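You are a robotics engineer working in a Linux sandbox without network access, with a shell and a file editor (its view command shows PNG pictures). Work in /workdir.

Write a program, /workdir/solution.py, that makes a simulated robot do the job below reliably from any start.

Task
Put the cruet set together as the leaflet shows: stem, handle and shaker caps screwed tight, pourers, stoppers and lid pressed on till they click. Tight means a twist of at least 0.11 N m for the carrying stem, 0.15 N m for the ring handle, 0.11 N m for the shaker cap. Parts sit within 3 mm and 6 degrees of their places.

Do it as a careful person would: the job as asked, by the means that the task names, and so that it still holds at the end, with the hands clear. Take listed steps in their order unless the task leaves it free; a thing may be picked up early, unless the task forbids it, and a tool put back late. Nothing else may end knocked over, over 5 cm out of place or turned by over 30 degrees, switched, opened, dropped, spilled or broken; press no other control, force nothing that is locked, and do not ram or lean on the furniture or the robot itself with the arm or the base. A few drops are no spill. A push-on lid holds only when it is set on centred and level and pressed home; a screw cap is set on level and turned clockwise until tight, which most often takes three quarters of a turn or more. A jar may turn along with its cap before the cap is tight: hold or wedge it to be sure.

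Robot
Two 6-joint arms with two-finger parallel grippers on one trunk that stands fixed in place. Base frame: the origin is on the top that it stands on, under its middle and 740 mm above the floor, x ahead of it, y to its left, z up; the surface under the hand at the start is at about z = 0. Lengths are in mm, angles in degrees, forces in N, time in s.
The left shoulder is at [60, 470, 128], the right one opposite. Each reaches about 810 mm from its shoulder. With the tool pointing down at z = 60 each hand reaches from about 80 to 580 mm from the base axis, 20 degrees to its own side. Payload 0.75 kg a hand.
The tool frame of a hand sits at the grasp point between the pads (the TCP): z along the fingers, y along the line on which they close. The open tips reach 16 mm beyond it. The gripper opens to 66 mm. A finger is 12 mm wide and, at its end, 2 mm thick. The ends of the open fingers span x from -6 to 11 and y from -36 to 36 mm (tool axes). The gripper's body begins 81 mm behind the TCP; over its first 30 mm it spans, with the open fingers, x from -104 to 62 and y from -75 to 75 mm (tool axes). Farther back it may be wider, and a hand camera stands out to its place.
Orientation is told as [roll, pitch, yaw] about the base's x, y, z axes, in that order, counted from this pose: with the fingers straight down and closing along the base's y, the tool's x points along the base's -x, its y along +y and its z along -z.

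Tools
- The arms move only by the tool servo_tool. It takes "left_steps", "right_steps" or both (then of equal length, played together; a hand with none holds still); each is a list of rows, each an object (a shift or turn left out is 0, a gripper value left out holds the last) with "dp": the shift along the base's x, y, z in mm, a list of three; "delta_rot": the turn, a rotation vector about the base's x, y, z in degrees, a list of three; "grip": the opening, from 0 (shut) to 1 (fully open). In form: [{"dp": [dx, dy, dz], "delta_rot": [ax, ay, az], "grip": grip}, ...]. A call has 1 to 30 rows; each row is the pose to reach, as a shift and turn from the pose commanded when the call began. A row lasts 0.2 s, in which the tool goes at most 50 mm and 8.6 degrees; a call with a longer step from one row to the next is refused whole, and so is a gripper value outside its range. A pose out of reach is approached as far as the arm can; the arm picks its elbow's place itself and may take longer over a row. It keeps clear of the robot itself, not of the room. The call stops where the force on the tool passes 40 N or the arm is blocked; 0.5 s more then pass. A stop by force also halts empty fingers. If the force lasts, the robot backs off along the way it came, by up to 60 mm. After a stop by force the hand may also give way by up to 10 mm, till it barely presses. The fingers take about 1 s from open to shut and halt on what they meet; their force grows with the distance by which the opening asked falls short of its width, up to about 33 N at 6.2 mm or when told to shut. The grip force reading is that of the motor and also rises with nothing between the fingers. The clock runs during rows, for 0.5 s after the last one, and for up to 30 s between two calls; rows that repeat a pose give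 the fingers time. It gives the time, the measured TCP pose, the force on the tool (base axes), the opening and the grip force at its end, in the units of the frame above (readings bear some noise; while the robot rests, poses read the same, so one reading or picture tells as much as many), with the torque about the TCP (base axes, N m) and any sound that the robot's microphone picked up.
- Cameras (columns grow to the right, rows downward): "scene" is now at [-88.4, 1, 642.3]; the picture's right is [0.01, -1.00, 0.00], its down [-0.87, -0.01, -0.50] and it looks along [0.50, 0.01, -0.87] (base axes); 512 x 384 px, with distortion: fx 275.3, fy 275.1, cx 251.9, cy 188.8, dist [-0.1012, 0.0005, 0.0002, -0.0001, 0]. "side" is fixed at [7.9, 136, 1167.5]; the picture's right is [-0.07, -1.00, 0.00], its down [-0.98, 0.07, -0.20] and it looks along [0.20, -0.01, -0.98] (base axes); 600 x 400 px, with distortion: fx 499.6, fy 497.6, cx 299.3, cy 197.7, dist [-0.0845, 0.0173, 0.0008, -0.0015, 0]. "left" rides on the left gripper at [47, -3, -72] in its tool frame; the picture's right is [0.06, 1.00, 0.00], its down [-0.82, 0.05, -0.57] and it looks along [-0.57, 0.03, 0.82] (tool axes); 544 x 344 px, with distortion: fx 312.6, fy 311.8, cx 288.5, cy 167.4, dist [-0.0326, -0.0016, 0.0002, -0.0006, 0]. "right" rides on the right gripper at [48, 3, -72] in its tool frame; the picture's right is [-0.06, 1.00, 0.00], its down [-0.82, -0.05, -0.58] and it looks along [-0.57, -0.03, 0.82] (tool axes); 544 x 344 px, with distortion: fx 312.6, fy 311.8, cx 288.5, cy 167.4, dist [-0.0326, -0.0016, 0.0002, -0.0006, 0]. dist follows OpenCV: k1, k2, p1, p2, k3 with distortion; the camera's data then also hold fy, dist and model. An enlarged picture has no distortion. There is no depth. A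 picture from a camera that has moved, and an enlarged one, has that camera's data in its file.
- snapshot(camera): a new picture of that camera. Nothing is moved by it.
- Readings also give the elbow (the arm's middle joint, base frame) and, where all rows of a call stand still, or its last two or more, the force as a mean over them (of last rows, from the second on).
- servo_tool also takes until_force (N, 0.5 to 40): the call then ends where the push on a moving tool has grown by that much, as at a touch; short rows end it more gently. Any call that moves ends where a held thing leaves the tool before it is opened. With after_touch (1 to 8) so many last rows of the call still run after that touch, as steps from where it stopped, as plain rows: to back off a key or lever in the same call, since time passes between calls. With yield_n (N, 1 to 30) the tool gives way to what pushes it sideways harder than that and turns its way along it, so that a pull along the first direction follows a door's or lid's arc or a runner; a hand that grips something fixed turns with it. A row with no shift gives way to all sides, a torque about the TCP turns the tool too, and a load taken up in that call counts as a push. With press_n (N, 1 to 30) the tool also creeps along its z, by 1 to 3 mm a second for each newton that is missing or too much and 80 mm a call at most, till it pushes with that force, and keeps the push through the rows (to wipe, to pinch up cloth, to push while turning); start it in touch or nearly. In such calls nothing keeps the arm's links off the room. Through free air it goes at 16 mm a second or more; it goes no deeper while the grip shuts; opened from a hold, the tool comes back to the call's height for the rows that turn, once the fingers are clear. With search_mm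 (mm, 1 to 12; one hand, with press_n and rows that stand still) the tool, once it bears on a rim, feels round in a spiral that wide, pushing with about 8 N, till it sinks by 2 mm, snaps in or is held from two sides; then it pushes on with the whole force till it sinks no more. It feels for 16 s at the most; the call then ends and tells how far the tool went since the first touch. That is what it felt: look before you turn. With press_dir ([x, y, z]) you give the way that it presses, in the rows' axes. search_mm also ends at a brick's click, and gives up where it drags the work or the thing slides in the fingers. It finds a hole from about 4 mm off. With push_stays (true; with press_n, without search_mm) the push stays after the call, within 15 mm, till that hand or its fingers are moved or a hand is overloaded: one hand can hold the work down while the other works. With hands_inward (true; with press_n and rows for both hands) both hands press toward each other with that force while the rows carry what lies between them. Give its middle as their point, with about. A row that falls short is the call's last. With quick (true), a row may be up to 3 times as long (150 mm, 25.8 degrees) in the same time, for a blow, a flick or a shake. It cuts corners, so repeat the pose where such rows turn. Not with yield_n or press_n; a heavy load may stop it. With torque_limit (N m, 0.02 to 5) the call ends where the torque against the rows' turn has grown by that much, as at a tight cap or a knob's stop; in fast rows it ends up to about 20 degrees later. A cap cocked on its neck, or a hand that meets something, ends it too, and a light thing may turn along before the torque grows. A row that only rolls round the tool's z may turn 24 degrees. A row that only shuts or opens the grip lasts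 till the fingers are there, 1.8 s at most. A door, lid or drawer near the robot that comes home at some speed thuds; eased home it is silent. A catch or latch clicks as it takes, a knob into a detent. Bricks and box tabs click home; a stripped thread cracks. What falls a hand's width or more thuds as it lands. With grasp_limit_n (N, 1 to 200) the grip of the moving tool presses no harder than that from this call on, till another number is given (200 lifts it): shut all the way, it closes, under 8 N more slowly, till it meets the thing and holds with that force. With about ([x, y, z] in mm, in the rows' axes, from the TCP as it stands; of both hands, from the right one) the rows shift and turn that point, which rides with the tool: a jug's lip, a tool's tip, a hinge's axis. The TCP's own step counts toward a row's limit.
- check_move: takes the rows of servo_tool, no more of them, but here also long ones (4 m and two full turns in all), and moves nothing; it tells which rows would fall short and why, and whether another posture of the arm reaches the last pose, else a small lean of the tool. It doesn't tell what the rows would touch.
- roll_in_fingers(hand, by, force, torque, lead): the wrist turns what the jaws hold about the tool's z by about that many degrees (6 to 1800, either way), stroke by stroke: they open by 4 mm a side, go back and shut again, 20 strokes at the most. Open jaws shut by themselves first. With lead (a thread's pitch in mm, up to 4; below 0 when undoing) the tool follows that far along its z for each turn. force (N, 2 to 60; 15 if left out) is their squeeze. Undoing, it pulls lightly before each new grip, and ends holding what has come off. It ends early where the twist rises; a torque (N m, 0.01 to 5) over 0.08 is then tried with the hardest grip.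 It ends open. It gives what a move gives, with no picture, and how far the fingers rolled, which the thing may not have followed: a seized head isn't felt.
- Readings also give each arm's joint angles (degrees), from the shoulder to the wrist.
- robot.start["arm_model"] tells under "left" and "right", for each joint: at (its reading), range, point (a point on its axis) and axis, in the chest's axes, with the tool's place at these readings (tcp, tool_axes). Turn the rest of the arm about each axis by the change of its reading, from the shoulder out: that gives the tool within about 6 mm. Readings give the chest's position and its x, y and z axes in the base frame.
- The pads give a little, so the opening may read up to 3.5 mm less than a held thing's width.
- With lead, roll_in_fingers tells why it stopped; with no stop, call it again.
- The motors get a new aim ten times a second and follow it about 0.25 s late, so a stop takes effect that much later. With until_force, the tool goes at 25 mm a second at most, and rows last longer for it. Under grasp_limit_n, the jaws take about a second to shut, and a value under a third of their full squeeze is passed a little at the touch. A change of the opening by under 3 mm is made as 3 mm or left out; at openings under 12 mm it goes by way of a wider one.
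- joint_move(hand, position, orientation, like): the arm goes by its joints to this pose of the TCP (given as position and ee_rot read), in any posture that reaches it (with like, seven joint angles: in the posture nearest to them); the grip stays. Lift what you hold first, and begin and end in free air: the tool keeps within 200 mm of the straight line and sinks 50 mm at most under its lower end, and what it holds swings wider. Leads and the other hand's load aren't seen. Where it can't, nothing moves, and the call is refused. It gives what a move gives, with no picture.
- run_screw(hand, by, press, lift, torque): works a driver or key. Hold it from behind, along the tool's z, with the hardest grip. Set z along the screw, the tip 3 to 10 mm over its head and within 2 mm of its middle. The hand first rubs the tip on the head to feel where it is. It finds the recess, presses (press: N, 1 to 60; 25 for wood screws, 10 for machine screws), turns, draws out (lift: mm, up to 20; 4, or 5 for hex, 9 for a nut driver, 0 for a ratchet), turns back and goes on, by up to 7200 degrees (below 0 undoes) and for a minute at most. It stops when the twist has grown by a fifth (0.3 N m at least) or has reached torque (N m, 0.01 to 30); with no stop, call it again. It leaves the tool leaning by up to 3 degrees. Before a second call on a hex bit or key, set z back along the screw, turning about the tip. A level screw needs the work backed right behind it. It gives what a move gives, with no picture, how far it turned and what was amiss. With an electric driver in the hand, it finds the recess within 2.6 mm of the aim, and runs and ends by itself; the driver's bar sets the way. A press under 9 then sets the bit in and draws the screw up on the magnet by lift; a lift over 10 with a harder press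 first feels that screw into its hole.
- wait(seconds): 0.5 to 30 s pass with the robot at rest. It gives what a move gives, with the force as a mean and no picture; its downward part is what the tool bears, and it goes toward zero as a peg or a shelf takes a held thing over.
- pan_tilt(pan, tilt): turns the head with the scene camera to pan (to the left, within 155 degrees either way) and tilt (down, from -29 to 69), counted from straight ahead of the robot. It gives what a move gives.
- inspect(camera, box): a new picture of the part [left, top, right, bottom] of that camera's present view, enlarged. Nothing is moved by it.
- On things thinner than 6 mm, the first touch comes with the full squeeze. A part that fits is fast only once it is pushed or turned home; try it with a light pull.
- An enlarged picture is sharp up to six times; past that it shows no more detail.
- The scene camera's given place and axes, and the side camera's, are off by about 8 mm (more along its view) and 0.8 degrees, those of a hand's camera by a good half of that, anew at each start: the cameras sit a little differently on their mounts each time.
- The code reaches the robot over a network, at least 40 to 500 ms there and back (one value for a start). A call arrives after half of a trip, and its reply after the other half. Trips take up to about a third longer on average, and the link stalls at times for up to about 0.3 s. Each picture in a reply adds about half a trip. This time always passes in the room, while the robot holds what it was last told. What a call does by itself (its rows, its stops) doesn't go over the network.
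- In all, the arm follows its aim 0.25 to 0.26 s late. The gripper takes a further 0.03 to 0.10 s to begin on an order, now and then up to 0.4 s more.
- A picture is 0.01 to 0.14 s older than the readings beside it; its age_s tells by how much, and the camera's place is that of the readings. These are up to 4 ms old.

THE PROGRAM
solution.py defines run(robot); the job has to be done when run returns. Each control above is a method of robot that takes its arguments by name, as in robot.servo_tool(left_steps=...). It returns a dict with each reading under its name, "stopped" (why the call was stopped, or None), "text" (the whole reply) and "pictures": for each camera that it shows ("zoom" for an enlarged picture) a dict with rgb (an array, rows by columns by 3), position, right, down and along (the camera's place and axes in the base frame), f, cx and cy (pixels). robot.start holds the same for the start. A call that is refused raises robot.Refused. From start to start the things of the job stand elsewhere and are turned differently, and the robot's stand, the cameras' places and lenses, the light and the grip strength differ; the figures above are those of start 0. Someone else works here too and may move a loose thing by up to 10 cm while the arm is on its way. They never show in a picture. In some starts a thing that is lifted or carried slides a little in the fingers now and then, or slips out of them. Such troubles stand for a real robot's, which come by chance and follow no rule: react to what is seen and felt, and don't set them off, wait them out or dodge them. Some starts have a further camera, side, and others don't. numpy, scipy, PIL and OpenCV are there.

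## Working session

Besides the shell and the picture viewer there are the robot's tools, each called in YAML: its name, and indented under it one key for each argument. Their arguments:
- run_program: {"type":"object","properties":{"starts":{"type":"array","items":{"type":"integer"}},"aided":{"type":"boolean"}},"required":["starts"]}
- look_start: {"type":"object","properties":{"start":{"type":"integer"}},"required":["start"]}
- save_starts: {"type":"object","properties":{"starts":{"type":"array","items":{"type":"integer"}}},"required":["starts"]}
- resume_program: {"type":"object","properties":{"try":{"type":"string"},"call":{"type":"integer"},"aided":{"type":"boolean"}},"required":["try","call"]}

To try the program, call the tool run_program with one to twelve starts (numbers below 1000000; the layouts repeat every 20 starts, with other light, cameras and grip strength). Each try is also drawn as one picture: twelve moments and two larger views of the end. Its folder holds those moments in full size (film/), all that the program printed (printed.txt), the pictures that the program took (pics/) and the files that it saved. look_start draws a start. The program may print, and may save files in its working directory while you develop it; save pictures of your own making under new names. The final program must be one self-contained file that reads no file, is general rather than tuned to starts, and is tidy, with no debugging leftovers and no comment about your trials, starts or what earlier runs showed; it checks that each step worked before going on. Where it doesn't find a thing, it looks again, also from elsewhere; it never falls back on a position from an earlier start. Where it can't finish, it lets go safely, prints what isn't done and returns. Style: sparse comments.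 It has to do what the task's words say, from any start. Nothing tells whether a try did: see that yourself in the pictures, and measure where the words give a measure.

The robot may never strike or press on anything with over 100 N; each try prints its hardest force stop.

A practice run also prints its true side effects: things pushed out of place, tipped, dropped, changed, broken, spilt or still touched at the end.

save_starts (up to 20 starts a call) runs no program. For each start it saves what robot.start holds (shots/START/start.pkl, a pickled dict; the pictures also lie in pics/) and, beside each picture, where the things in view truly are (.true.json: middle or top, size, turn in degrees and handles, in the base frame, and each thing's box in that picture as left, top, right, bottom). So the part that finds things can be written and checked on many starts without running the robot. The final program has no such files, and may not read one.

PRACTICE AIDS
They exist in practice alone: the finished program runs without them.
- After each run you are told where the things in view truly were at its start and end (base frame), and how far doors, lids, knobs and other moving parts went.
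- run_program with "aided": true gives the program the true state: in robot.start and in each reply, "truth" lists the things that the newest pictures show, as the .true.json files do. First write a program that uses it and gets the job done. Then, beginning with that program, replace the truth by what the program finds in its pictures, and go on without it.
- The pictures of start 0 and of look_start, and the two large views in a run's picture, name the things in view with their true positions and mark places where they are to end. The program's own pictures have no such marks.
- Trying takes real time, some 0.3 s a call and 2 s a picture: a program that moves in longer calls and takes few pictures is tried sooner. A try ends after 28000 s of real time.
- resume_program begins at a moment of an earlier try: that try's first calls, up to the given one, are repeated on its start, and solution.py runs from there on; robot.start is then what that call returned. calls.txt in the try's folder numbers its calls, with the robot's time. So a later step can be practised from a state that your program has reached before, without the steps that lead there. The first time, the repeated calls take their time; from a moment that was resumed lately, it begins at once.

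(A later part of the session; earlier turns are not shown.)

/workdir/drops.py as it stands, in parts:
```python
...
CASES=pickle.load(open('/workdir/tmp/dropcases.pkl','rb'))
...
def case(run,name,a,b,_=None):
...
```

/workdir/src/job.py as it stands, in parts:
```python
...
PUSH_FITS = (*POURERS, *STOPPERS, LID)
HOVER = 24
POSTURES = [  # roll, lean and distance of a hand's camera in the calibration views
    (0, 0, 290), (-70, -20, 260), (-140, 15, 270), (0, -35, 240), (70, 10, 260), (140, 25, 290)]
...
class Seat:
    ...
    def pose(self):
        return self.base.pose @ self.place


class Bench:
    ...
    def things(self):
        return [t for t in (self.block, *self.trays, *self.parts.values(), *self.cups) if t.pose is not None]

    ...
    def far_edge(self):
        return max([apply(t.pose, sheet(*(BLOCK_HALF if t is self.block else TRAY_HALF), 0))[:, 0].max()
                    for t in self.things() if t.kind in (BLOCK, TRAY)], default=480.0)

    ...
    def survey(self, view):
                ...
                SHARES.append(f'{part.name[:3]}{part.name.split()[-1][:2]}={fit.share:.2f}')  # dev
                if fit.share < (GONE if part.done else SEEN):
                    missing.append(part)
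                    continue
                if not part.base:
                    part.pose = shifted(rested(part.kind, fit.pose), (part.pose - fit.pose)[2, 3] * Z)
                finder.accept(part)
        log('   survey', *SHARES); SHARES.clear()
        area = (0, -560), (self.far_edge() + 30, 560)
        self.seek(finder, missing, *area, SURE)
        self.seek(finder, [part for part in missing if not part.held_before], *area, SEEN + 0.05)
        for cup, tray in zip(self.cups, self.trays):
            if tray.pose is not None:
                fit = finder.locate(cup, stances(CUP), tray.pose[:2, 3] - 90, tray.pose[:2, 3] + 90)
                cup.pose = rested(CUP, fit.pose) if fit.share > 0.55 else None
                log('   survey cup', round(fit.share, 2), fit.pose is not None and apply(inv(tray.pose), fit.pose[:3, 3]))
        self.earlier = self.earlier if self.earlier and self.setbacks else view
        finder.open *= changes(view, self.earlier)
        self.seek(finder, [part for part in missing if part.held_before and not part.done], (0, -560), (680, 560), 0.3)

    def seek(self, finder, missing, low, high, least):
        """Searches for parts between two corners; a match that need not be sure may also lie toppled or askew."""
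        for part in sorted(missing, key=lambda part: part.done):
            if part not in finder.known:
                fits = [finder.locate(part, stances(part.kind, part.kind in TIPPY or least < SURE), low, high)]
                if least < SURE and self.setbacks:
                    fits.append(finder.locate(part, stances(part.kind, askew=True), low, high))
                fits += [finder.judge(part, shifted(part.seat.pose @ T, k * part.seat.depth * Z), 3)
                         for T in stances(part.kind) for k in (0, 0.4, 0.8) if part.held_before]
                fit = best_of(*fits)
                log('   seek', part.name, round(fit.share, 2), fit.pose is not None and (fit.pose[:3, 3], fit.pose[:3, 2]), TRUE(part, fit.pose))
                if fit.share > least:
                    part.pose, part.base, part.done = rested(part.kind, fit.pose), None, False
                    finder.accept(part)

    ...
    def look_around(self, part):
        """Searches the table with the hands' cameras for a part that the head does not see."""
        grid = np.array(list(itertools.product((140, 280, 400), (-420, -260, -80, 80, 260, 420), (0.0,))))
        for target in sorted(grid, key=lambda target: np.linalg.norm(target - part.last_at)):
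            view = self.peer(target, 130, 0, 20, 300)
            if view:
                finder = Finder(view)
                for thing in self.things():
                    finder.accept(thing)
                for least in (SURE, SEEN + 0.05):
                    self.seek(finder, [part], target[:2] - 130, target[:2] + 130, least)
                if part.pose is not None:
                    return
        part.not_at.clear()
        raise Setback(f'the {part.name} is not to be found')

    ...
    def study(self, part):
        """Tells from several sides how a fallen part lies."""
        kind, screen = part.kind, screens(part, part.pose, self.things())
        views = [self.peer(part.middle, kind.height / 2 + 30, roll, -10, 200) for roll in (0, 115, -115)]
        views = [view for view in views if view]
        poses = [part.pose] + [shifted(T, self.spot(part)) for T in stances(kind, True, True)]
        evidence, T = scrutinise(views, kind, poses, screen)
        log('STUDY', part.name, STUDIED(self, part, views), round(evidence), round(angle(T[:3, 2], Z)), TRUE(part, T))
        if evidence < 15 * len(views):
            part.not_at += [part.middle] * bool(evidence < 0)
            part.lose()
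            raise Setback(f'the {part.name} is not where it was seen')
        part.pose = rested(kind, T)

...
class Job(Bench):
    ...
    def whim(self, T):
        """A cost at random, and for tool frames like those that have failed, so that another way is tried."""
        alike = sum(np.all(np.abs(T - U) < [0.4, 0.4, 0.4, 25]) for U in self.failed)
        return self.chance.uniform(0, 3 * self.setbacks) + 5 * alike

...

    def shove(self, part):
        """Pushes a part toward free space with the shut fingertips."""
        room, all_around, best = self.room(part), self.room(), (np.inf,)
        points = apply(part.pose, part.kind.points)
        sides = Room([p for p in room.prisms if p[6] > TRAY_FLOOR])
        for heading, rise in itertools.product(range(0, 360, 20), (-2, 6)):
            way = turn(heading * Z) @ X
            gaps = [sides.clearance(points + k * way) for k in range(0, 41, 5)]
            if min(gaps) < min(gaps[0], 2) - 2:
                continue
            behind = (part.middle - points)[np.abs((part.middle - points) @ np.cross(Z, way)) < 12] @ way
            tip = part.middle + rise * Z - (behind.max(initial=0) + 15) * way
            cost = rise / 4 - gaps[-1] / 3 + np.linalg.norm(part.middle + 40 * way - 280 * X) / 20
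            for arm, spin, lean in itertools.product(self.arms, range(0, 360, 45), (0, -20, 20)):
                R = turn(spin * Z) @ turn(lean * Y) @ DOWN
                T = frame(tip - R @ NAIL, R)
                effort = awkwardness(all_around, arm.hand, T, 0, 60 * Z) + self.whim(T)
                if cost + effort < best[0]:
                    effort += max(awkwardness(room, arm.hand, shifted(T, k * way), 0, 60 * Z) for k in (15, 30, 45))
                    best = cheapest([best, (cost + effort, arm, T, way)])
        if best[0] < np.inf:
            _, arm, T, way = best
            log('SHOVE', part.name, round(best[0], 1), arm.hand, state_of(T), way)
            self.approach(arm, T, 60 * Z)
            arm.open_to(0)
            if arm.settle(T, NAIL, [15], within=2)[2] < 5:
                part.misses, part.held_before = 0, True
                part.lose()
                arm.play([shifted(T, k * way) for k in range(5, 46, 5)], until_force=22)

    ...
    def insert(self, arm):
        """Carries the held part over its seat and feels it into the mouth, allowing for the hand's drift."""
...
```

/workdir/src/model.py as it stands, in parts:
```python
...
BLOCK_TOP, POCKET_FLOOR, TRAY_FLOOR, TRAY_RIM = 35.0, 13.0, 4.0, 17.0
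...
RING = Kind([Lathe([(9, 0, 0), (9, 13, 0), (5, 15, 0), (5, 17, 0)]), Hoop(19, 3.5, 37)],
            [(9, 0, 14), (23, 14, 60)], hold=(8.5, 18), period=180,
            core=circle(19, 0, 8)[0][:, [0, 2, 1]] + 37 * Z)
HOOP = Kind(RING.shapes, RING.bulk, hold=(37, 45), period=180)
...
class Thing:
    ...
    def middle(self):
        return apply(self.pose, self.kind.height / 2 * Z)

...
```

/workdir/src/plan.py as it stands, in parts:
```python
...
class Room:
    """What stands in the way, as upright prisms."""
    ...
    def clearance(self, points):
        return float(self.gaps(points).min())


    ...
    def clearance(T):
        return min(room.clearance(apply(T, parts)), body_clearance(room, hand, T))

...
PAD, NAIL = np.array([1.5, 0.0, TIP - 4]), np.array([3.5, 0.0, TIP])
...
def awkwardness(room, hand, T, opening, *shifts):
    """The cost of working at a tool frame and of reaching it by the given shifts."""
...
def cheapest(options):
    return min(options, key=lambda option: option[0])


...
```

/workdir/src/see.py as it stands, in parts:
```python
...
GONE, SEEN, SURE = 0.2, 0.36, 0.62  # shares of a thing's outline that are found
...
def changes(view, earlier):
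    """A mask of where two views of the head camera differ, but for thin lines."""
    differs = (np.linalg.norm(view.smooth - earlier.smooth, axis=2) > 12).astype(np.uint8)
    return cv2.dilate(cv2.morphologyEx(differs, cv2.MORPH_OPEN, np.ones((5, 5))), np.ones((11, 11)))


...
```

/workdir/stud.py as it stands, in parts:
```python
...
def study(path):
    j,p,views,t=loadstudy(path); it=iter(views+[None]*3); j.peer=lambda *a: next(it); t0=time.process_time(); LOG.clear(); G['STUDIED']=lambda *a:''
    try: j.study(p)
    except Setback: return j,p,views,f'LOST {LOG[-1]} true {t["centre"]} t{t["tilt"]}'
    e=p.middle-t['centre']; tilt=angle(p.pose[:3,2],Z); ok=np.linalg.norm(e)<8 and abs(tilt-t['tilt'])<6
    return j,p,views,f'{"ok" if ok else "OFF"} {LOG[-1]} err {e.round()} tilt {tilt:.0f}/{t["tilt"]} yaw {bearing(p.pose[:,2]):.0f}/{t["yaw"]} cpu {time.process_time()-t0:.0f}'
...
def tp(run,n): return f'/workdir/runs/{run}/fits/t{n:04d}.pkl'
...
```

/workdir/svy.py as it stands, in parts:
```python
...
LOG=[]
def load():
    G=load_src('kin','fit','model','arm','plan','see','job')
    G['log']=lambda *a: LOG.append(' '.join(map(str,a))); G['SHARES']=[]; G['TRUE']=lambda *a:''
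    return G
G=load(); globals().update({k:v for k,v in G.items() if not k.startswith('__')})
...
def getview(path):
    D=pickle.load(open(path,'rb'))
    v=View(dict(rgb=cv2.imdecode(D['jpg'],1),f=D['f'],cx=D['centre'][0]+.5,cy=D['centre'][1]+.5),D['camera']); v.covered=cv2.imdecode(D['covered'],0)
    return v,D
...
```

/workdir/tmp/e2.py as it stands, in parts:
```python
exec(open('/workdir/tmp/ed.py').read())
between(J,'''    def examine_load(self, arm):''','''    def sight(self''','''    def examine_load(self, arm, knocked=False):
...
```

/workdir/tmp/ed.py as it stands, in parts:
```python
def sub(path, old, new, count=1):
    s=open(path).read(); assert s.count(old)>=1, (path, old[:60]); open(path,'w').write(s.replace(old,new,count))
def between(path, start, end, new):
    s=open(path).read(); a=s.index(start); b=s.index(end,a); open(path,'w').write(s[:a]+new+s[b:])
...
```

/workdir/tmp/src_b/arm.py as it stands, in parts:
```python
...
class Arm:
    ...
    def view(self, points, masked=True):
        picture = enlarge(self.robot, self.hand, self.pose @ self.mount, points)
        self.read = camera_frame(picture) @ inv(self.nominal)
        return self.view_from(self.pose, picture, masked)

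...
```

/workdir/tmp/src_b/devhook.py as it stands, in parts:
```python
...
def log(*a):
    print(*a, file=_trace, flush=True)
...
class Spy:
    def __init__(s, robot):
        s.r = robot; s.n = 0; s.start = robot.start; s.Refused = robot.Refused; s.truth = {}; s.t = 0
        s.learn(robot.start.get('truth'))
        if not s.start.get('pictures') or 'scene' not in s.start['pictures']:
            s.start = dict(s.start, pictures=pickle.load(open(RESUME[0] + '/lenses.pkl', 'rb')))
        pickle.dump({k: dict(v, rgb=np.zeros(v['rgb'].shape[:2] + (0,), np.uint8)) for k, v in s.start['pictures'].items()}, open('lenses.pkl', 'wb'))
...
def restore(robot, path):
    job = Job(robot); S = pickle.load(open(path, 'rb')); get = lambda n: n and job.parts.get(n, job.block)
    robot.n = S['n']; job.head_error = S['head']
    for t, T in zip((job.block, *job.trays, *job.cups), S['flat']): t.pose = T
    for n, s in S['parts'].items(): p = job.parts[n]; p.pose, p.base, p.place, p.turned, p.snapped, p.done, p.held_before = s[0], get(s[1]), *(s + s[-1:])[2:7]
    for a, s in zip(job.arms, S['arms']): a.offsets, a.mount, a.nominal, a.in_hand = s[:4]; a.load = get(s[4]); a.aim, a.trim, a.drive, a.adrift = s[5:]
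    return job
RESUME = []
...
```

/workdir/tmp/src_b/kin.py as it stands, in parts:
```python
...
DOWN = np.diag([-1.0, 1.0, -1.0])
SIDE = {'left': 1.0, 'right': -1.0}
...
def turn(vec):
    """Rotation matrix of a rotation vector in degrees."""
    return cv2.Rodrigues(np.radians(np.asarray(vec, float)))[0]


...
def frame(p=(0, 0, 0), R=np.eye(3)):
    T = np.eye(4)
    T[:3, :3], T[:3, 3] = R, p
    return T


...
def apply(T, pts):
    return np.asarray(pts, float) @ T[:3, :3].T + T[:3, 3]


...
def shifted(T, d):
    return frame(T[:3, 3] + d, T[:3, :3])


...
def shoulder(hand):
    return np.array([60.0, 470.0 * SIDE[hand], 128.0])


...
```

```bash
cd /workdir && ls -d runs/030*; grep -nE "CHECKPOINT|SETBACK|STUDY|DROP |SURVEY|CHOOSE|STOP" runs/030_start300/trace.txt | awk -F: '$1>0' | cut -c1-200 | sed -n '1,200p' | grep -n "" | sed -n '38,62p'
```

```text
runs/030_start300
runs/030_start307
runs/030_start309
runs/030_start311
runs/030_start332
runs/030_start333
runs/030_start334
runs/030_start335
runs/030_start336
runs/030_start337
runs/030_start338
runs/030_start339
38:775:   fit 143 OIL_STOPPER call 451 share 0.79 n 107 moved [ 0.   0.  -0.   0.1 -0.1 -0. ] at [195.8 -29.4 156.2]
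39:776:   fit 144 OIL_STOPPER call 451 share 0.79 n 106 moved [ 0.  -0.  -0.   0.  -0.  -0.2] at [195.7 -29.4 156.2]
40:777:   fit 145 OIL_STOPPER call 451 share 0.79 n 107 moved [ 0.  -0.  -0.   0.1 -0.1 -0. ] at [195.8 -29.4 156.2]
41:789:   fit 146 OIL_STOPPER call 458 share 0.77 n 107 moved [ 0.   0.   0.  -0.  -0.1 -0. ] at [194.9 -28.3 155.1]
42:790:   fit 147 OIL_STOPPER call 458 share 0.77 n 107 moved [ 0.   0.   0.  -0.  -0.  -0.1] at [194.9 -28.3 155.1]
43:791:   fit 148 OIL_STOPPER call 458 share 0.77 n 107 moved [ 0.   0.   0.  -0.  -0.1 -0. ] at [194.9 -28.3 155.1]
44:805:   fit 149 OIL_STOPPER call 466 share 0.83 n 107 moved [-0. -0. -0. -0. -0.  0.] at [196.4 -28.3 167.4]
45:806:   fit 150 OIL_STOPPER call 466 share 0.83 n 107 moved [-0. -0. -0. -0. -0.  0.] at [196.3 -28.3 167.4]
46:807:   fit 151 OIL_STOPPER call 466 share 0.83 n 107 moved [-0. -0. -0. -0. -0.  0.] at [196.4 -28.3 167.4]
47:827:   fit 153 OIL_STOPPER call 477 share 0.74 n 107 moved [ 0.  0.  0.  0. -0. -0.] at [194.9 -28.4 155.7]
48:828:   fit 154 OIL_STOPPER call 477 share 0.74 n 107 moved [-0.   0.   0.   0.  -0.  -0.1] at [194.9 -28.4 155.7]
49:829:   fit 155 OIL_STOPPER call 477 share 0.74 n 107 moved [ 0.  0.  0.  0. -0. -0.] at [194.9 -28.4 155.7]
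50:841:   fit 156 OIL_STOPPER call 484 share 0.74 n 108 moved [ 0.  -0.   0.  -0.1 -0.  -0. ] at [196.5 -26.6 154.6]
51:842:   fit 157 OIL_STOPPER call 484 share 0.74 n 107 moved [ 0.  -0.  -0.  -0.1 -0.  -0. ] at [196.5 -26.6 154.6]
52:843:   fit 158 OIL_STOPPER call 484 share 0.74 n 108 moved [ 0.  -0.   0.  -0.1 -0.  -0. ] at [196.5 -26.6 154.6]
53:861:   fit 159 OIL_STOPPER call 494 share 0.84 n 107 moved [-0.  -0.   0.  -0.2 -0.   0. ] at [194.8 -27.8 168.6]
54:862:   fit 160 OIL_STOPPER call 494 share 0.84 n 108 moved [-0.  -0.   0.  -0.1 -0.   0. ] at [194.8 -27.8 168.6]
55:863:   fit 161 OIL_STOPPER call 494 share 0.84 n 107 moved [-0.  -0.   0.1 -0.2 -0.   0. ] at [194.8 -27.8 168.6]
56:886:   fit 163 OIL_STOPPER call 507 share 0.65 n 189 moved [ 0.3  0.1  1.3 -0.  -0.2 -1.5] at [195.1 -30.6 130.8]
57:892:   fit 164 OIL_STOPPER call 511 share 0.69 n 155 moved [ 1.4 -0.8  0.5 -0.1 -0.2 -3.5] at [196.2 -31.5 130. ]
58:910:CHECKPOINT vinegar_stopper call 521 t 815.1
59:918:SURVEY call 528 t 820.3 cpu 2.4 unknown [] off [('salt shaker', '<salt shaker 195,258 z4-66 y-87 t0 err [ 7.1  0.9 -0.1]>'), ('salt cap', '<salt cap 198,198 z4-19 y-87 t0 err [ 6.1 -0.   0.3]>'), 
60:919:CHOOSE vinegar stopper right 1.5 1.5 68 [ 317.  -310.7   24.   -61.     0.   -21.9]  False
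61:923:   fit 165 VINEGAR_STOPPER call 531 share 0.78 n 149 moved [-3.3 -3.1 -0.4  0.9  0.5 -1.9] at [ 321.  -327.1   11.5]
62:933:   fit 166 VINEGAR_STOPPER call 537 share 0.84 n 98 moved [-0.4  0.1 -0.3  0.2 -0.4 -1.2] at [ 320.6 -327.3   11.6]
```

```bash
cd /workdir && cat > tmp/x.py <<'E'
import sys; sys.path.insert(0,'/workdir')
from svy import *
for p in sorted(glob.glob('/workdir/runs/030_start300/fits/s*.pkl')):
    D=pickle.load(open(p,'rb')); print(p[-8:-4],[(t['n'],t['centre'],t['size'],t['yaw'],t['tilt']) for t in D['truth'].get('leaflet',[])])
E
python3 - < tmp/x.py; ls runs/030_start300; cat runs/030_start300/*.txt | grep -i -E "side effect|leaflet" | cut -c1-250 | head
```

```text
0011 []
0050 []
0056 []
0176 []
0220 [(213, [575.0, 264.0, 133.0], [420.0, 193.0, 265.0], -89.0, 0)]
0251 [(213, [575.0, 264.0, 133.0], [420.0, 193.0, 265.0], -89.0, 0)]
0296 [(213, [575.0, 264.0, 133.0], [420.0, 193.0, 265.0], -89.0, 0)]
0320 [(213, [575.0, 264.0, 133.0], [420.0, 193.0, 265.0], -89.0, 0)]
0333 [(213, [575.0, 264.0, 133.0], [420.0, 193.0, 265.0], -89.0, 0)]
0376 [(213, [575.0, 264.0, 133.0], [420.0, 193.0, 265.0], -89.0, 0)]
0428 [(377, [575.0, 264.0, 133.0], [420.0, 193.0, 265.0], -89.0, 0)]
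0528 [(377, [575.0, 264.0, 133.0], [420.0, 193.0, 265.0], -89.0, 0)]
0579 [(377, [575.0, 264.0, 133.0], [420.0, 193.0, 265.0], -89.0, 0)]
0620 [(613, [575.0, 264.0, 133.0], [420.0, 193.0, 265.0], -89.0, 0)]
0651 [(613, [575.0, 264.0, 133.0], [420.0, 193.0, 265.0], -89.0, 0)]
0705 [(698, [575.0, 264.0, 133.0], [420.0, 193.0, 265.0], -89.0, 0)]
0718 [(698, [575.0, 264.0, 133.0], [420.0, 193.0, 265.0], -89.0, 0)]
0732 [(698, [575.0, 264.0, 133.0], [420.0, 193.0, 265.0], -89.0, 0)]
0742 [(698, [575.0, 264.0, 133.0], [420.0, 193.0, 265.0], -89.0, 0)]
0802 [(795, [615.0, 267.0, 133.0], [420.0, 193.0, 265.0], -91.0, 0)]
0823 [(816, [624.0, 268.0, 133.0], [420.0, 193.0, 265.0], -92.0, 0)]
calls.txt
cp_oil_cruet.pkl
cp_oil_pourer.pkl
cp_oil_stopper.pkl
cp_pepper_shaker.pkl
cp_salt_cap.pkl
cp_salt_shaker.pkl
cp_stem.pkl
cp_vinegar_cruet.pkl
cp_vinegar_pourer.pkl
cp_vinegar_stopper.pkl
film
film.png
fits
lenses.pkl
pics
printed.txt
solution.py
trace.txt
```

```bash
cd /workdir && awk '/SURVEY call 705/{f=1} f' runs/030_start300/trace.txt | grep -E "^(CHECKPOINT|SETBACK|STUDY|DROP|SURVEY|CHOOSE|   seek)|STOP$" | cut -c1-210 | head -40; cat runs/030_start300/printed.txt; grep -n "def room" -A9 runs/030_start300/solution.py; grep -n "def room" -A9 tmp/final_a.py; grep -n "def seek" -B14 -A18 tmp/final_a.py
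```

```text
SURVEY call 705 t 1061.0 cpu 4.4 unknown [] off [('salt cap', '<salt cap 212,-308 z4-19 y-82 t0 err [ 61.4 562.5   6.8]>'), ('pot', '<pot 201,136 z4-74 y-87 t0 err [ 5.9 -0.9  0.1]>')]
CHOOSE salt cap left 24.1 1271.8 115 [270.2 254.2  29.5 -28.4   9.  -25. ]  (array([ 158.7, -172.8,   15.1]), array([ 0.2, -1. ,  0. ]))
CHOOSE salt cap left 23.5 624.2 95 [263.7 260.3  29.8 -80.7   9.   -2.4]  (array([198.7, 187.2,  19.1]), array([ 0.2, -1. ,  0. ]))
SETBACK the salt cap is not where it was seen
   seek salt cap 0.36 (array([280.6, 256.2,   3.9]), array([0., 0., 1.])) <salt cap 212,-308 z4-19 y-82 t0 err [ 68.6 564.2   0.2]>
   seek salt cap 0.42 (array([267. , 258. ,  17.8]), array([ 0.9, -0.5,  0. ])) <salt cap 212,-308 z4-19 y-82 t0 err [ 61.5 562.5   6.8]>
SURVEY call 718 t 1138.5 cpu 4.7 unknown [] off [('salt cap', '<salt cap 212,-308 z4-19 y-82 t0 err [ 61.5 562.5   6.8]>'), ('pot', '<pot 201,136 z4-74 y-87 t0 err [ 5.9 -0.9  0.1]>')]
CHOOSE salt cap left 25.1 1305.0 115 [271.1 255.8  29.7 -28.5   0.  -25. ]  (array([ 158.7, -172.8,   15.1]), array([ 0.2, -1. ,  0. ]))
CHOOSE salt cap left 27.0 630.5 115 [267.1 263.9  27.6  45.8   0.  -23. ]  (array([ 158.7, -172.8,   15.1]), array([ 0.2, -1. ,  0. ]))
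CHOOSE salt cap left 21.5 1275.2 115 [266.1 252.8  30.6 -35.4   0.  -19.2]  (array([ 158.7, -172.8,   15.1]), array([ 0.2, -1. ,  0. ]))
SETBACK the salt cap is not where it was seen
   seek salt cap 0.33 (array([281.1, 256.3,   3.9]), array([0., 0., 1.])) <salt cap 212,-308 z4-19 y-82 t0 err [ 69.1 564.3   0.2]>
   seek salt cap 0.56 (array([180. ,   2.7,  14.9]), array([-0.1,  1. ,  0. ])) <salt cap 212,-308 z4-19 y-82 t0 err [-32.6 318.    3.9]>
SURVEY call 732 t 1250.0 cpu 4.5 unknown [] off [('salt cap', '<salt cap 212,-308 z4-19 y-82 t0 err [-32.6 318.    3.9]>'), ('pot', '<pot 201,136 z4-74 y-87 t0 err [ 5.9 -0.9  0.1]>')]
CHOOSE salt cap left 90.9 180.4 60 [174.1  15.6  25.3 -85.3  25.  -29.9]  (array([186.9,  37.5,  15.1]), array([-0.9,  0.3,  0. ]))
SETBACK the salt cap is not where it was seen
   seek salt cap 0.34 (array([281.2, 256.1,   3.9]), array([0., 0., 1.])) <salt cap 212,-308 z4-19 y-82 t0 err [ 69.2 564.1   0.2]>
   seek salt cap 0.34 (array([281.2, 256.1,   3.9]), array([0., 0., 1.])) <salt cap 212,-308 z4-19 y-82 t0 err [ 69.2 564.1   0.2]>
SURVEY call 742 t 1297.9 cpu 4.9 unknown ['salt cap'] off [('pot', '<pot 201,136 z4-74 y-87 t0 err [ 5.9 -0.9  0.1]>')]
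   seek salt cap 0.27 (array([234.5, 320.2,  -0. ]), array([-0., -0.,  1.])) <salt cap 212,-308 z4-19 y-82 t0 err [ 22.5 628.2  -3.7]>
   seek salt cap 0.34 (array([234.8, 320.3,  14.9]), array([ 0.1, -1. ,  0. ])) <salt cap 212,-308 z4-19 y-82 t0 err [ 23.6 621.1   3.9]>
   seek salt cap 0.28 (array([ 300.5, -356.5,    3.9]), array([-0.,  0.,  1.])) <salt cap 212,-308 z4-19 y-82 t0 err [ 88.4 -48.5   0.2]>
   seek salt cap 0.24 (array([ 296.4, -356.2,    8. ]), array([0.1, 0.3, 1. ])) <salt cap 212,-308 z4-19 y-82 t0 err [ 85.3 -46.2   4. ]>
   seek salt cap 0.36 (array([180.7, 107.1,   4. ]), array([-0.,  0.,  1.])) <salt cap 212,-308 z4-19 y-82 t0 err [-31.3 415.1   0.3]>
   seek salt cap 0.36 (array([180.7, 107.1,   4. ]), array([-0.,  0.,  1.])) <salt cap 212,-308 z4-19 y-82 t0 err [-31.3 415.1   0.3]>
   seek salt cap 0.26 (array([ 344.5, -135.2,   -0. ]), array([0., 0., 1.])) <salt cap 212,-308 z4-19 y-82 t0 err [132.5 172.8  -3.7]>
   seek salt cap 0.26 (array([ 344.5, -135.2,   -0. ]), array([0., 0., 1.])) <salt cap 212,-308 z4-19 y-82 t0 err [132.5 172.8  -3.7]>
   seek salt cap 0.25 (array([189.3, 320.2,   0.1]), array([ 0., -0.,  1.])) <salt cap 212,-308 z4-19 y-82 t0 err [-22.7 628.2  -3.6]>
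   seek salt cap 0.27 (array([184.5, 315.7,  15.9]), array([0.7, 0.7, 0. ])) <salt cap 212,-308 z4-19 y-82 t0 err [-22.  628.6   4.9]>
   seek salt cap 0.25 (array([ 396.1, -403. ,   -0.1]), array([-0., -0.,  1.])) <salt cap 212,-308 z4-19 y-82 t0 err [184.1 -95.   -3.8]>
   seek salt cap 0.32 (array([ 306.9, -403.9,   15.5]), array([ 0.1, -1. , -0. ])) <salt cap 212,-308 z4-19 y-82 t0 err [  95.9 -103.2    4.4]>
   seek salt cap 0.21 (array([196.8, 311.1,   0. ]), array([-0.,  0.,  1.])) <salt cap 212,-308 z4-19 y-82 t0 err [-15.2 619.1  -3.7]>
   seek salt cap 0.27 (array([143.3, 267.4,  14.8]), array([-1., -0., -0.])) <salt cap 212,-308 z4-19 y-82 t0 err [-76.  575.1   3.8]>
   seek salt cap 0.25 (array([ 231.9, -188.4,    0. ]), array([0., 0., 1.])) <salt cap 212,-308 z4-19 y-82 t0 err [ 19.9 119.6  -3.7]>
   seek salt cap 0.22 (array([ 160.7, -148.5,   14.9]), array([-1.,  0., -0.])) <salt cap 212,-308 z4-19 y-82 t0 err [-58.6 159.7   3.8]>
   seek salt cap 0.31 (array([155.5, -28.8,  -0. ]), array([ 0., -0.,  1.])) <salt cap 212,-308 z4-19 y-82 t0 err [-56.5 279.2  -3.7]>
   seek salt cap 0.41 (array([155.8, -40.6,  15.5]), array([-1., -0., -0.])) <salt cap 212,-308 z4-19 y-82 t0 err [-63.5 267.2   4.5]>
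   seek salt cap 0.26 (array([153. , -23.9,   0. ]), array([-0., -0.,  1.])) <salt cap 212,-308 z4-19 y-82 t0 err [-59.  284.1  -3.7]>
   seek salt cap 0.23 (array([ 247.1, -149.5,   15.5]), array([-0.2,  1. ,  0. ])) <salt cap 212,-308 z4-19 y-82 t0 err [ 34.  165.8   4.5]>
   seek salt cap 0.16 (array([161.2, 319.5,   0. ]), array([-0., -0.,  1.])) <salt cap 212,-308 z4-19 y-82 t0 err [-50.8 627.5  -3.7]>
Setback: the vinegar cruet is not where it was seen
Setback: the vinegar cruet is not where it was seen
Setback: the vinegar cruet is not where it was seen
Setback: the salt cap is not where it was put
Setback: the salt cap is not where it was seen
Setback: the salt cap is not where it was seen
Setback: the salt cap is not where it was seen
Setback: the salt cap is not between the fingers
Setback: the salt cap is not between the fingers
Setback: the salt cap is not where it was seen
Not done: salt cap, pepper cap, pot, lid, ring
1287:    def room(self, *skip):
1288-        """The table and what stands on it; a lost part may be anywhere, and the leaflet leans behind the trays."""
1289-        skip = [*skip, *(arm.load for arm in self.arms)]
1290-        far = max([self.far_edge()] + [t.middle[0] + 30 for t in self.things() if t.held_before])
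1291-        floor = max([part.kind.height + TRAY_FLOOR for part in self.parts.values() if part.pose is None], default=-3)
1292-        behind = [(far + 500 + gap, 0, 0, 500, 2000, 0, top) for gap, top in ((15, 45), (40, 90), (65, 135), (90, 320))]
1293-        prisms = [p for t in self.things() if t not in skip for p in t.prisms()]
1294-        return Room(FIXTURES + prisms + behind + [(0, 0, 0, 2000, 2000, 0, floor)])
1295-
1296-    def travel(self, arm, T):
1284:    def room(self, *skip):
1285-        """The table and what stands on it; a lost part may be anywhere, and the leaflet leans behind the trays."""
1286-        skip = [*skip, *(arm.load for arm in self.arms)]
1287-        far = max([self.far_edge()] + [t.middle[0] + 30 for t in self.things() if t.held_before])
1288-        floor = max([part.kind.height + TRAY_FLOOR for part in self.parts.values() if part.pose is None], default=-3)
1289-        behind = [(far + 500 + gap, 0, 0, 500, 2000, 0, top) for gap, top in ((15, 45), (40, 90), (65, 135), (90, 320))]
1290-        prisms = [p for t in self.things() if t not in skip for p in t.prisms()]
1291-        return Room(FIXTURES + prisms + behind + [(0, 0, 0, 2000, 2000, 0, floor)])
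1292-
1293-    def travel(self, arm, T):
1332-            if part not in held:
1333-                fit = Fit(None, 0.0, 0) if part.pose is None else finder.judge(part, part.pose, 3, self.things())
1334-                if fit.share < SEEN:
1335-                    missing.append(part)
1336-                    continue
1337-                if not part.base:
1338-                    part.pose = shifted(rested(part.kind, fit.pose), (part.pose - fit.pose)[2, 3] * Z)
1339-                finder.accept(part)
1340-        self.seek(finder, missing, (0, -560), (self.far_edge() + 30, 560))
1341-        for cup, tray in zip(self.cups, self.trays):
1342-            if tray.pose is not None:
1343-                fit = finder.locate(cup, stances(CUP), tray.pose[:2, 3] - 90, tray.pose[:2, 3] + 90)
1344-                cup.pose = rested(CUP, fit.pose) if fit.share > 0.55 else None
1345-
1346:    def seek(self, finder, missing, low, high):
1347-        """Searches for parts between two corners: first for sure matches, then for doubtful and toppled ones."""
1348-        for least in (SURE, SEEN + 0.05):
1349-            for part in sorted(missing, key=lambda part: part.done):
1350-                if part not in finder.known and (least == SURE or not part.done):
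1351-                    poses = stances(part.kind, part.kind in TIPPY or least < SURE, least < SURE and self.setbacks > 0)
1352-                    fits = [finder.locate(part, poses, low, high)]
1353-                    fits += [finder.judge(part, shifted(part.seat.pose @ T, k * part.seat.depth * Z), 3)
1354-                             for T in stances(part.kind) for k in (0, 0.4, 0.8) if part.held_before]
1355-                    fit = best_of(*fits)
1356-                    if fit.share > least:
1357-                        part.pose, part.base, part.done = rested(part.kind, fit.pose), None, False
1358-                        finder.accept(part)
1359-
1360-    def look_around(self, part):
1361-        """Searches the table with the hands' cameras for a part that the head does not see."""
1362-        for x, y in itertools.product((280, 140, 400), (260, -260, 80, -80, 420, -420)):
1363-            arm, target = self.arms[y < 0], np.array([x, y, 0.0])
1364-            T = lookout(self.room(), arm, target, 0, 20, 300)
```

```bash
cd /workdir && awk '/SURVEY call 742/{f=1} f' runs/030_start300/trace.txt | grep -vE "^   (fit|seek .* 0\.[123])|TEXT" | sed -E 's/\[\[.*\]\] +->/->/; s/ M=.*//' | cut -c1-190 | tail -60
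```

```text
#790 t=1482.3 servo_tool left n=4 -> p=[505.6, 293.4, 30.7] r=[11.9, 10.9, -92.0] F=[-1.2, -1.2, 3.4]
   settle 1 5 [-0.1 -1.2  2.1]
#791 t=1483.5 servo_tool left n=3 -> p=[505.5, 293.6, 24.1] r=[11.6, 11.1, -91.8] F=[-6.8, 3.4, 2.3]
   settle 2 0 [-1.3 -0.9  0.4]
#792 t=1484.5 servo_tool left n=2 -> p=[506.7, 293.4, 23.7] r=[11.7, 11.1, -91.8] F=[-8.3, 4.3, 3.0]
   settle 3 0 [-0.1 -1.  -0. ]
#793 t=1486.1 servo_tool left n=3 [0.0]  -> p=[507.3, 293.6, 23.7] r=[11.9, 11.2, -91.9] F=[-8.5, 2.5, 1.7]
SETBACK the salt cap is not between the fingers
#794 t=1487.2 servo_tool left n=1 [0.2]  -> p=[508.1, 293.8, 23.8] r=[12.0, 11.3, -91.9] F=[-6.5, 1.7, 1.7]
#795 t=1489.6 servo_tool left n=9 -> p=[508.8, 294.0, 91.8] r=[11.8, 11.4, -91.3] F=[-0.3, 0.0, -4.5]
#796 t=1494.1 servo_tool left n=19 -> p=[248.2, 544.2, 238.1] r=[2.2, 0.7, 18.9] F=[4.7, 1.6, 3.5]
   survey block 0.88
   survey tray 0.97
   survey tray 0.96
   survey oilcr=0.69 oilpo=0.49 oilst=0.45 vincr=0.60 vinpo=0.75 vinst=0.54 potpo=0.74 pepsh=0.66 lidli=0.84 stest=0.46 rinri=0.85 salca=0.23 pepca=0.77 salsh=0.80
   survey cup 0.7 [  2.1 -61.7   3.9]
   survey cup 0.76 [ -2.9 -62.6   4. ]
SURVEY call 802 t 1494.1 cpu 4.6 unknown [] off [('salt cap', '<salt cap 212,-308 z4-19 y-82 t0 err [298.2 604.9   2.8]>'), ('pot', '<pot 201,136 z4-74 y-87 t0 err [ 5.9 -0.9  0.1]>')]
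CHOOSE salt cap left 34.9 638.9 90 [ 505.1  295.1   25.3 -179.5   -8.8   11.6]  (array([198.7, 187.2,  19.1]), array([ 0.2, -1. ,  0. ]))
#803 t=1528.9 servo_tool left n=16 -> p=[422.6, 466.7, 172.5] r=[3.7, 9.4, -86.7] F=[-6.7, 1.3, -2.8]
#804 t=1532.5 servo_tool left n=15 -> p=[504.6, 291.0, 58.2] r=[-11.5, 11.5, 176.1] F=[-8.5, 4.7, 0.6]
#805 t=1534.0 servo_tool left n=1 [0.9]  -> p=[505.4, 290.7, 58.4] r=[-11.6, 11.7, 175.9] F=[-2.5, 1.6, 0.5]
   options [(0.43, 180), (0.27, 0), (0.2, 160), (0.18, 179), (0.18, -140), (0.18, -20)]
   found [10.7 -2.8  0.9  0.4 15.  -0.4] <salt cap 212,-308 z4-19 y-82 t0 err [308.8 602.2   5.6]>
#807 t=1536.5 servo_tool left n=1 [0.6]  -> p=[505.0, 290.6, 58.3] r=[-11.6, 11.6, 175.7] F=[-7.5, 4.3, -0.3]
#808 t=1537.9 servo_tool left n=4 -> p=[517.3, 290.4, 48.2] r=[-11.0, -3.5, 176.3] F=[-11.3, 4.6, 0.1]
   settle 0 22.892178955471735 [-0.2 -0.5 -1.1]
#809 t=1539.3 servo_tool left n=4 -> p=[518.7, 291.6, 35.3] r=[-11.3, -3.0, 176.3] F=[0.6, -1.2, 3.7]
   settle 1 5 [ 1.2 -2.   3.6]
#810 t=1540.5 servo_tool left n=3 -> p=[517.9, 292.2, 29.3] r=[-11.4, -3.2, 176.2] F=[0.1, -2.0, 6.0]
   settle 2 0 [ 0.4 -2.2  2.6]
#811 t=1541.5 servo_tool left n=2 -> p=[517.7, 291.8, 28.6] r=[-11.0, -3.3, 176.2] F=[-0.2, -1.5, 5.9]
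   settle 3 0 [ 0.2 -2.7  1.9]
#812 t=1542.6 servo_tool left n=2 -> p=[516.8, 294.5, 24.6] r=[-11.6, -3.9, 176.3] F=[-5.0, 0.7, 3.0]
   settle 4 0 [-0.9  0.1 -2.2]
#813 t=1544.2 servo_tool left n=3 [0.0]  -> p=[516.5, 294.3, 24.1] r=[-11.4, -4.0, 176.4] F=[-3.2, -0.7, 3.6]
SETBACK the salt cap is not between the fingers
#814 t=1545.2 servo_tool left n=1 [0.2]  -> p=[517.1, 295.4, 22.8] r=[-11.5, -3.7, 176.3] F=[3.2, -1.6, 3.8]
#815 t=1547.6 servo_tool left n=9 -> p=[517.5, 298.5, 86.0] r=[-11.9, -4.2, 177.2] F=[-0.2, -0.6, -5.0]
#816 t=1551.5 servo_tool left n=16 -> p=[408.3, 483.7, 212.1] r=[-2.5, 6.7, -75.0] F=[10.1, -0.3, 2.2]
#817 t=1555.1 servo_tool left n=15 -> p=[247.3, 544.7, 237.8] r=[2.1, 0.4, 18.9] F=[5.0, 1.5, 3.9]
   survey block 0.88
   survey tray 0.97
   survey tray 0.96
   survey oilcr=0.73 oilpo=0.49 oilst=0.45 vincr=0.60 vinpo=0.75 vinst=0.54 potpo=0.74 pepsh=0.65 lidli=0.84 stest=0.46 rinri=0.85 salca=0.18 pepca=0.78 salsh=0.80
   survey cup 0.7 [  2.1 -61.6   3.9]
   survey cup 0.76 [ -2.9 -62.6   4. ]
SURVEY call 823 t 1555.1 cpu 4.3 unknown [] off [('salt cap', '<salt cap 212,-308 z4-19 y-82 t0 err [308.8 602.2   5.6]>'), ('pot', '<pot 201,136 z4-74 y-87 t0 err [ 5.9 -0.9  0.1]>')]
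CHOOSE salt cap left 38.9 638.3 38 [511.2 293.1  25.9  -2.2   9.  -48.5]  (array([400.,   0.,   0.]), array([0., 0., 1.]))
#824 t=1591.0 servo_tool left n=22 -> p=[485.4, 286.1, 46.7] r=[16.3, -47.6, -16.6] F=[1.4, 0.3, 3.6]
#825 t=1592.5 servo_tool left n=1 [0.9]  -> p=[485.2, 285.1, 46.2] r=[16.1, -47.6, -16.6] F=[1.9, 0.3, 2.7]
   options [(0.53, 1), (0.32, 0), (0.29, -60), (0.28, 178), (0.28, 120), (0.27, 40)]
   found [-10.    2.  -11.7 -98.9   3.8 149.3] <salt cap 212,-308 z4-19 y-82 t0 err [308.5 603.9   0.3]>
CHOOSE salt cap left 27.2 27.2 35 [519.3 297.4  24.7 -16.9  -4.9 -16.2]  False
#827 t=1602.6 servo_tool left n=15 -> p=[517.1, 299.7, 51.1] r=[-3.1, -15.5, -18.3] F=[0.5, -1.2, 3.4]
   options [(0.17, -160), (0.17, 40), (0.16, 60), (0.16, 1), (0.16, 0), (0.15, 1)]
SETBACK the salt cap is not where it was seen
#829 t=1607.2 servo_tool left n=9 -> p=[517.4, 300.6, 116.7] r=[-2.9, -15.3, -18.0] F=[0.6, 0.0, -5.2]
#830 t=1610.8 servo_tool left n=15 -> p=[247.3, 544.7, 237.6] r=[2.2, 0.5, 18.6] F=[5.0, 0.0, 2.2]
END t 1610.8 cpu 487.071599388
```

```bash
cd /workdir
cat > tmp/x.py <<'E'
exec(open('/workdir/tmp/ed.py').read())
sub(S,'''    """A mask of where two views of the head camera differ, but for thin lines."""
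    differs = (np.linalg.norm(view.smooth - earlier.smooth, axis=2) > 12).astype(np.uint8)
''','''    """A mask of where two views of the head camera differ, but for thin lines and for their exposure."""
    ratio = np.log((view.smooth + 30) / (earlier.smooth + 30))
    exposure = cv2.blur(np.clip(ratio, -0.15, 0.15), (121, 121))
    differs = (np.linalg.norm(ratio - exposure, axis=2) > 0.08).astype(np.uint8)
''')
sub(J,'''        far = max([self.far_edge()] + [t.middle[0] + 30 for t in self.things() if t.held_before])
''','''        strays = [t.middle[0] + 30 for t in self.things() if t.held_before]
        far = np.clip(max(strays, default=0), self.far_edge(), self.far_edge() + BORDER)
''')
sub(J,'HOVER = 24\n','HOVER, BORDER = 24, 20\n')
sub(J,'''        area = (0, -560), (self.far_edge() + 30, 560)
        self.seek(finder, missing, *area, SURE)
        self.seek(finder, [part for part in missing if not part.held_before], *area, SEEN + 0.05)
''','''        self.seek(finder, missing, SURE)
        self.seek(finder, [part for part in missing if not part.held_before], SEEN + 0.05)
''')
sub(J,"not part.done], (0, -560), (680, 560), 0.3)","not part.done], 0.3)")
sub(J,'''    def seek(self, finder, missing, low, high, least):
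        """Searches for parts between two corners; a match that need not be sure may also lie toppled or askew."""
''','''    def seek(self, finder, missing, least, low=(0, -560), high=(700, 560)):
        """Searches for parts in front of the leaflet; a match that need not be sure may also lie toppled or askew."""
        high = min(high[0], self.far_edge() + BORDER), high[1]
''')
sub(J,"self.seek(finder, [part], target[:2] - 130, target[:2] + 130, least)","self.seek(finder, [part], least, target[:2] - 130, target[:2] + 130)")
sub(J,'''        if evidence < 15 * len(views):
            part.not_at += [part.middle] * bool(evidence < 0)
''','''        if evidence < 25 * max(len(views), 2):
            part.not_at += [part.middle] * bool(evidence < 15 * len(views))
''')
between(J,'    def shove(self, part):','        if best[0] < np.inf:\n            _, arm, T, way = best','''    def shove(self, part):
        """Pushes a part toward free space with the shut fingertips, or drags the ring there by its hoop."""
        room, all_around, best = self.room(part), self.room(), (np.inf,)
        points, hoop = apply(part.pose, part.kind.points), apply(part.pose, HOOP.grip_height * Z)
        sides = Room([p for p in room.prisms if p[6] > TRAY_FLOOR])
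        for way in (turn(heading * Z) @ X for heading in range(0, 360, 20)):
            gaps = [sides.clearance(points + k * way) for k in range(0, 121, 10)]
            if min(gaps[:5]) < min(gaps[0], 2) - 2:
                continue
            reach = min(np.linalg.norm(part.middle + 40 * way - shoulder(hand)) for hand in SIDE)
            cost = abs(reach - 400) / 20 - (gaps[4] + np.mean(gaps)) / 3
            behind = (part.middle - points)[np.abs((part.middle - points) @ np.cross(Z, way)) < 12] @ way
            back = part.middle - (behind.max(initial=0) + 15) * way
            tips = [(cost, back - 2 * Z, all_around), (cost + 2, back + 6 * Z, all_around)]
            tips += [(cost - 5, hoop - 3 * Z, room)] * bool(part.kind is RING and abs(part.pose[2, 1]) > 0.85)
            for (cost, tip, near), arm, spin, lean in itertools.product(tips, self.arms, range(0, 360, 45), (0, -20, 20)):
                R = turn(spin * Z) @ turn(lean * Y) @ DOWN
                T = frame(tip - R @ NAIL, R)
                effort = awkwardness(near, arm.hand, T, 0, 60 * Z) + self.whim(T)
                if cost + effort < best[0]:
                    effort += max(awkwardness(room, arm.hand, shifted(T, k * way), 0, 60 * Z) for k in (15, 30, 45))
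                    best = cheapest([best, (cost + effort, arm, T, way)])
''')
sub('/workdir/src/devhook.py',"s.start = dict(s.start, pictures=pickle.load(open(RESUME[0] + '/lenses.pkl', 'rb')))","s.start = dict(s.start, pictures={k: dict(v, rgb=np.zeros(v['rgb'].shape[:2] + (3,), np.uint8)) for k, v in pickle.load(open(RESUME[0] + '/lenses.pkl', 'rb')).items()})")
E
python3 - < tmp/x.py; grep -n "class Hoop" -A22 src/fit.py
cat > tmp/x.py <<'E'
import sys; sys.path.insert(0,'/workdir')
from stud import *
from offl import restore
class Go(Exception): pass
def stop(*a): raise Go
for run,tag,rr,n in (('032_start1033','ring','033_start1033',1094),('032_start1033','ring','033_start1033',1191),('032_start1033','ring','033_start1033',1239),('032_start1033','ring','033_start1033',1284),('032_start1022','pepper_shaker','032_start1022',681)):
    j,p,views,text=study(tp(rr,n)); print(text[:150])
    job=restore(run,tag); part=job.parts[tag.replace('_',' ')]; part.pose=p.pose; part.held_before=True; job.setbacks=1; job.approach=stop
    t0=time.process_time()
    try: job.shove(part)
    except Go: print(LOG[-1], part.pose[:3,2].round(1), round(time.process_time()-t0))
E
python3 - < tmp/x.py
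```

```text
71:class Hoop:
72-    """Torus that stands in the x-z plane."""
73-
74-    def __init__(self, radius, tube, height):
75-        self.radius, self.tube, self.height = radius, tube, height
76-
77-    def inside(self, p, margin):
78-        return np.hypot(np.hypot(p[..., 0], p[..., 2] - self.height) - self.radius, p[..., 1]) < self.tube + margin
79-
80-    def contour(self, eye, step):
81-        C, D = (v[:, [0, 2, 1]] for v in circle(self.radius, 0, step))
82-        C = C + Z * self.height
83-        rays = (C - eye) / np.linalg.norm(C - eye, axis=1)[:, None]
84-        n = np.cross(D, rays)
85-        slant = np.linalg.norm(n, axis=1)
86-        keep = slant > 0.35
87-        out = [(C[keep] + s * self.tube * n[keep] / slant[keep, None], D[keep]) for s in (-1, 1)]
88-        for i in np.flatnonzero(~keep & (slant <= np.roll(slant, 1)) & (slant < np.roll(slant, -1))):
89-            side = unit(np.cross(rays[i], Y))
90-            P, along = (v @ [side, np.cross(rays[i], side), rays[i]] for v in circle(self.tube, 0, step / 2))
91-            out.append((C[i] + P, along))
92-        return join(out)
93-
ok STUDY ring  233 153  err [0. 0. 0.] tilt 153/153 yaw -125/152.0 cpu 37
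SHOVE ring 28.6 right [337.47 -90.63  48.52 -45.     0.    20.  ] [-0.94  0.34  0.  ] [-0.3 -0.4 -0.9] 1
ok STUDY ring  227 149  err [1. 0. 0.] tilt 149/149 yaw -156/138.0 cpu 44
SHOVE ring 15.1 right [312.77 -81.3   47.5  -45.     0.    20.  ] [-0.94  0.34  0.  ] [-0.5 -0.2 -0.9] 1
ok STUDY ring  319 97  err [ 0. -0. -1.] tilt 97/97 yaw -176/94.0 cpu 57
SHOVE ring -15.7 right [227.59 -64.64  18.84 180.     0.     0.  ] [-0.94 -0.34  0.  ] [-1.  -0.1 -0.1] 1
ok STUDY ring  309 97  err [ 0. -0. -1.] tilt 97/97 yaw 175/85.0 cpu 47
SHOVE ring -18.1 right [189.63 -35.94  18.6  135.     0.     0.  ] [-0.77 -0.64  0.  ] [-1.   0.1 -0.1] 1
ok STUDY pepper shaker  251 90  err [ 3. -3. -3.] tilt 90/90 yaw -33/57.0 cpu 52
SHOVE pepper shaker 0.3 right [ 326.11 -176.79   25.93  -90.      0.     20.  ] [-1.  0.  0.] [ 0.8 -0.5 -0. ] 0
```

```bash
cd /workdir && (timeout 570 python3 drops.py 0 2 > tmp/d0.txt 2>&1 & timeout 570 python3 drops.py 1 2 > tmp/d1.txt 2>&1; wait); cat tmp/d0.txt tmp/d1.txt | wc -l; cat tmp/d0.txt tmp/d1.txt | grep -v ": ok" | cut -c1-170
```

```text
72
028_start264 vinegar pourer: MISSING ['0.21', '0.11'] true [([278.0, -322.0, 17.0], 92)] cpu 2
028_start264 lid: OFF ['0.78'] err [-12.   2.  -1.] tilt 0/180 at [292.0, -170.0, 14.0] cpu 2 
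028_start269 oil pourer: MISSING ['0.15', '0.11'] true [([220.0, 348.0, 23.0], 0)] cpu 3
028_start269 salt cap: OFF ['0.6', '0.47'] err [-3. -6.  8.] tilt 88/0 at [199.0, 255.0, 11.0] cpu 3 
028_start278 vinegar pourer: OFF ['0.56', '0.75'] err [ 5.  7. -1.] tilt 127/58 at [281.0, -192.0, 19.0] cpu 3 
030_start333 vinegar cruet: OFF ['0.45', '0.63'] err [-4.  4.  9.] tilt 93/92 at [410.0, -307.0, 27.0] cpu 4 
030_start335 salt shaker: OFF ['0.4', '0.51'] err [ 8.  5. -3.] tilt 76/77 at [256.0, 398.0, 29.0] cpu 7 
030_start336 pot: OFF ['0.28', '0.54'] err [ 7. -1. -7.] tilt 77/103 at [117.0, 111.0, 23.0] cpu 3 
028_start260 lid: OFF ['0.77'] err [-7.  2. -1.] tilt 0/180 at [351.0, -476.0, 10.0] cpu 3 
028_start265 salt cap: OFF ['0.61', '0.61'] err [ 6. -1.  0.] tilt 0/180 at [189.0, 223.0, 11.0] cpu 3 
030_start332 vinegar pourer: OFF ['0.65'] err [6. 0. 0.] tilt 90/127 at [251.0, -282.0, 17.0] cpu 3 
030_start334 oil pourer: MISSING ['0.27', '0.13'] true [([582.0, -2.0, 15.0], 63)] cpu 3
030_start335 vinegar pourer: OFF ['0.64'] err [10. -3. -1.] tilt 90/57 at [279.0, -279.0, 19.0] cpu 2 
030_start336 pepper shaker: OFF ['0.4', '0.5'] err [11. -8. -7.] tilt 77/80 at [249.0, -393.0, 28.0] cpu 5 
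030_start336 pot: OFF ['0.26', '0.55'] err [ 7. -1. -7.] tilt 77/103 at [115.0, 109.0, 23.0] cpu 3 
030_start338 ring: OFF ['0.36', '0.65'] err [ 3. 10. -1.] tilt 97/97 at [418.0, -53.0, 7.0] cpu 9 
030_start339 ring: OFF ['0.37', '0.43'] err [-0.  6. -6.] tilt 94/111 at [419.0, -231.0, 14.0] cpu 8 
```

```bash
cd /workdir && cat > tmp/x.py <<'E'
import sys; sys.path.insert(0,'/workdir')
from drops import *
def old(view, earlier):
    differs = (np.linalg.norm(view.smooth - earlier.smooth, axis=2) > 12).astype(np.uint8)
    return cv2.dilate(cv2.morphologyEx(differs, cv2.MORPH_OPEN, np.ones((5, 5))), np.ones((11, 11)))
new=G['changes']
for c in CASES:
    if (c[0],c[1]) in (('028_start264','vinegar pourer'),('028_start269','oil pourer')):
        for f in (old,new):
            G['changes']=f; print(c[2:4],case(*c)[0])
ps=sorted(glob.glob('/workdir/runs/033_start1033/fits/s*.pkl'))[:4]
vs=[getview(p)[0] for p in ps]
print([(int(old(v,vs[0]).sum()),int(new(v,vs[0]).sum())) for v in vs[1:]])
E
python3 - < tmp/x.py
```

```text
(346, 369) 028_start264 vinegar pourer: MISSING ['0.21', '0.11'] true [([278.0, -322.0, 17.0], 92)] cpu 3
(346, 369) 028_start264 vinegar pourer: MISSING ['0.21', '0.11'] true [([278.0, -322.0, 17.0], 92)] cpu 3
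(266, 288) 028_start269 oil pourer: MISSING ['0.15', '0.11'] true [([220.0, 348.0, 23.0], 0)] cpu 3
(266, 288) 028_start269 oil pourer: MISSING ['0.15', '0.11'] true [([220.0, 348.0, 23.0], 0)] cpu 3
[(164004, 7141), (194085, 90234), (194747, 90622)]
```

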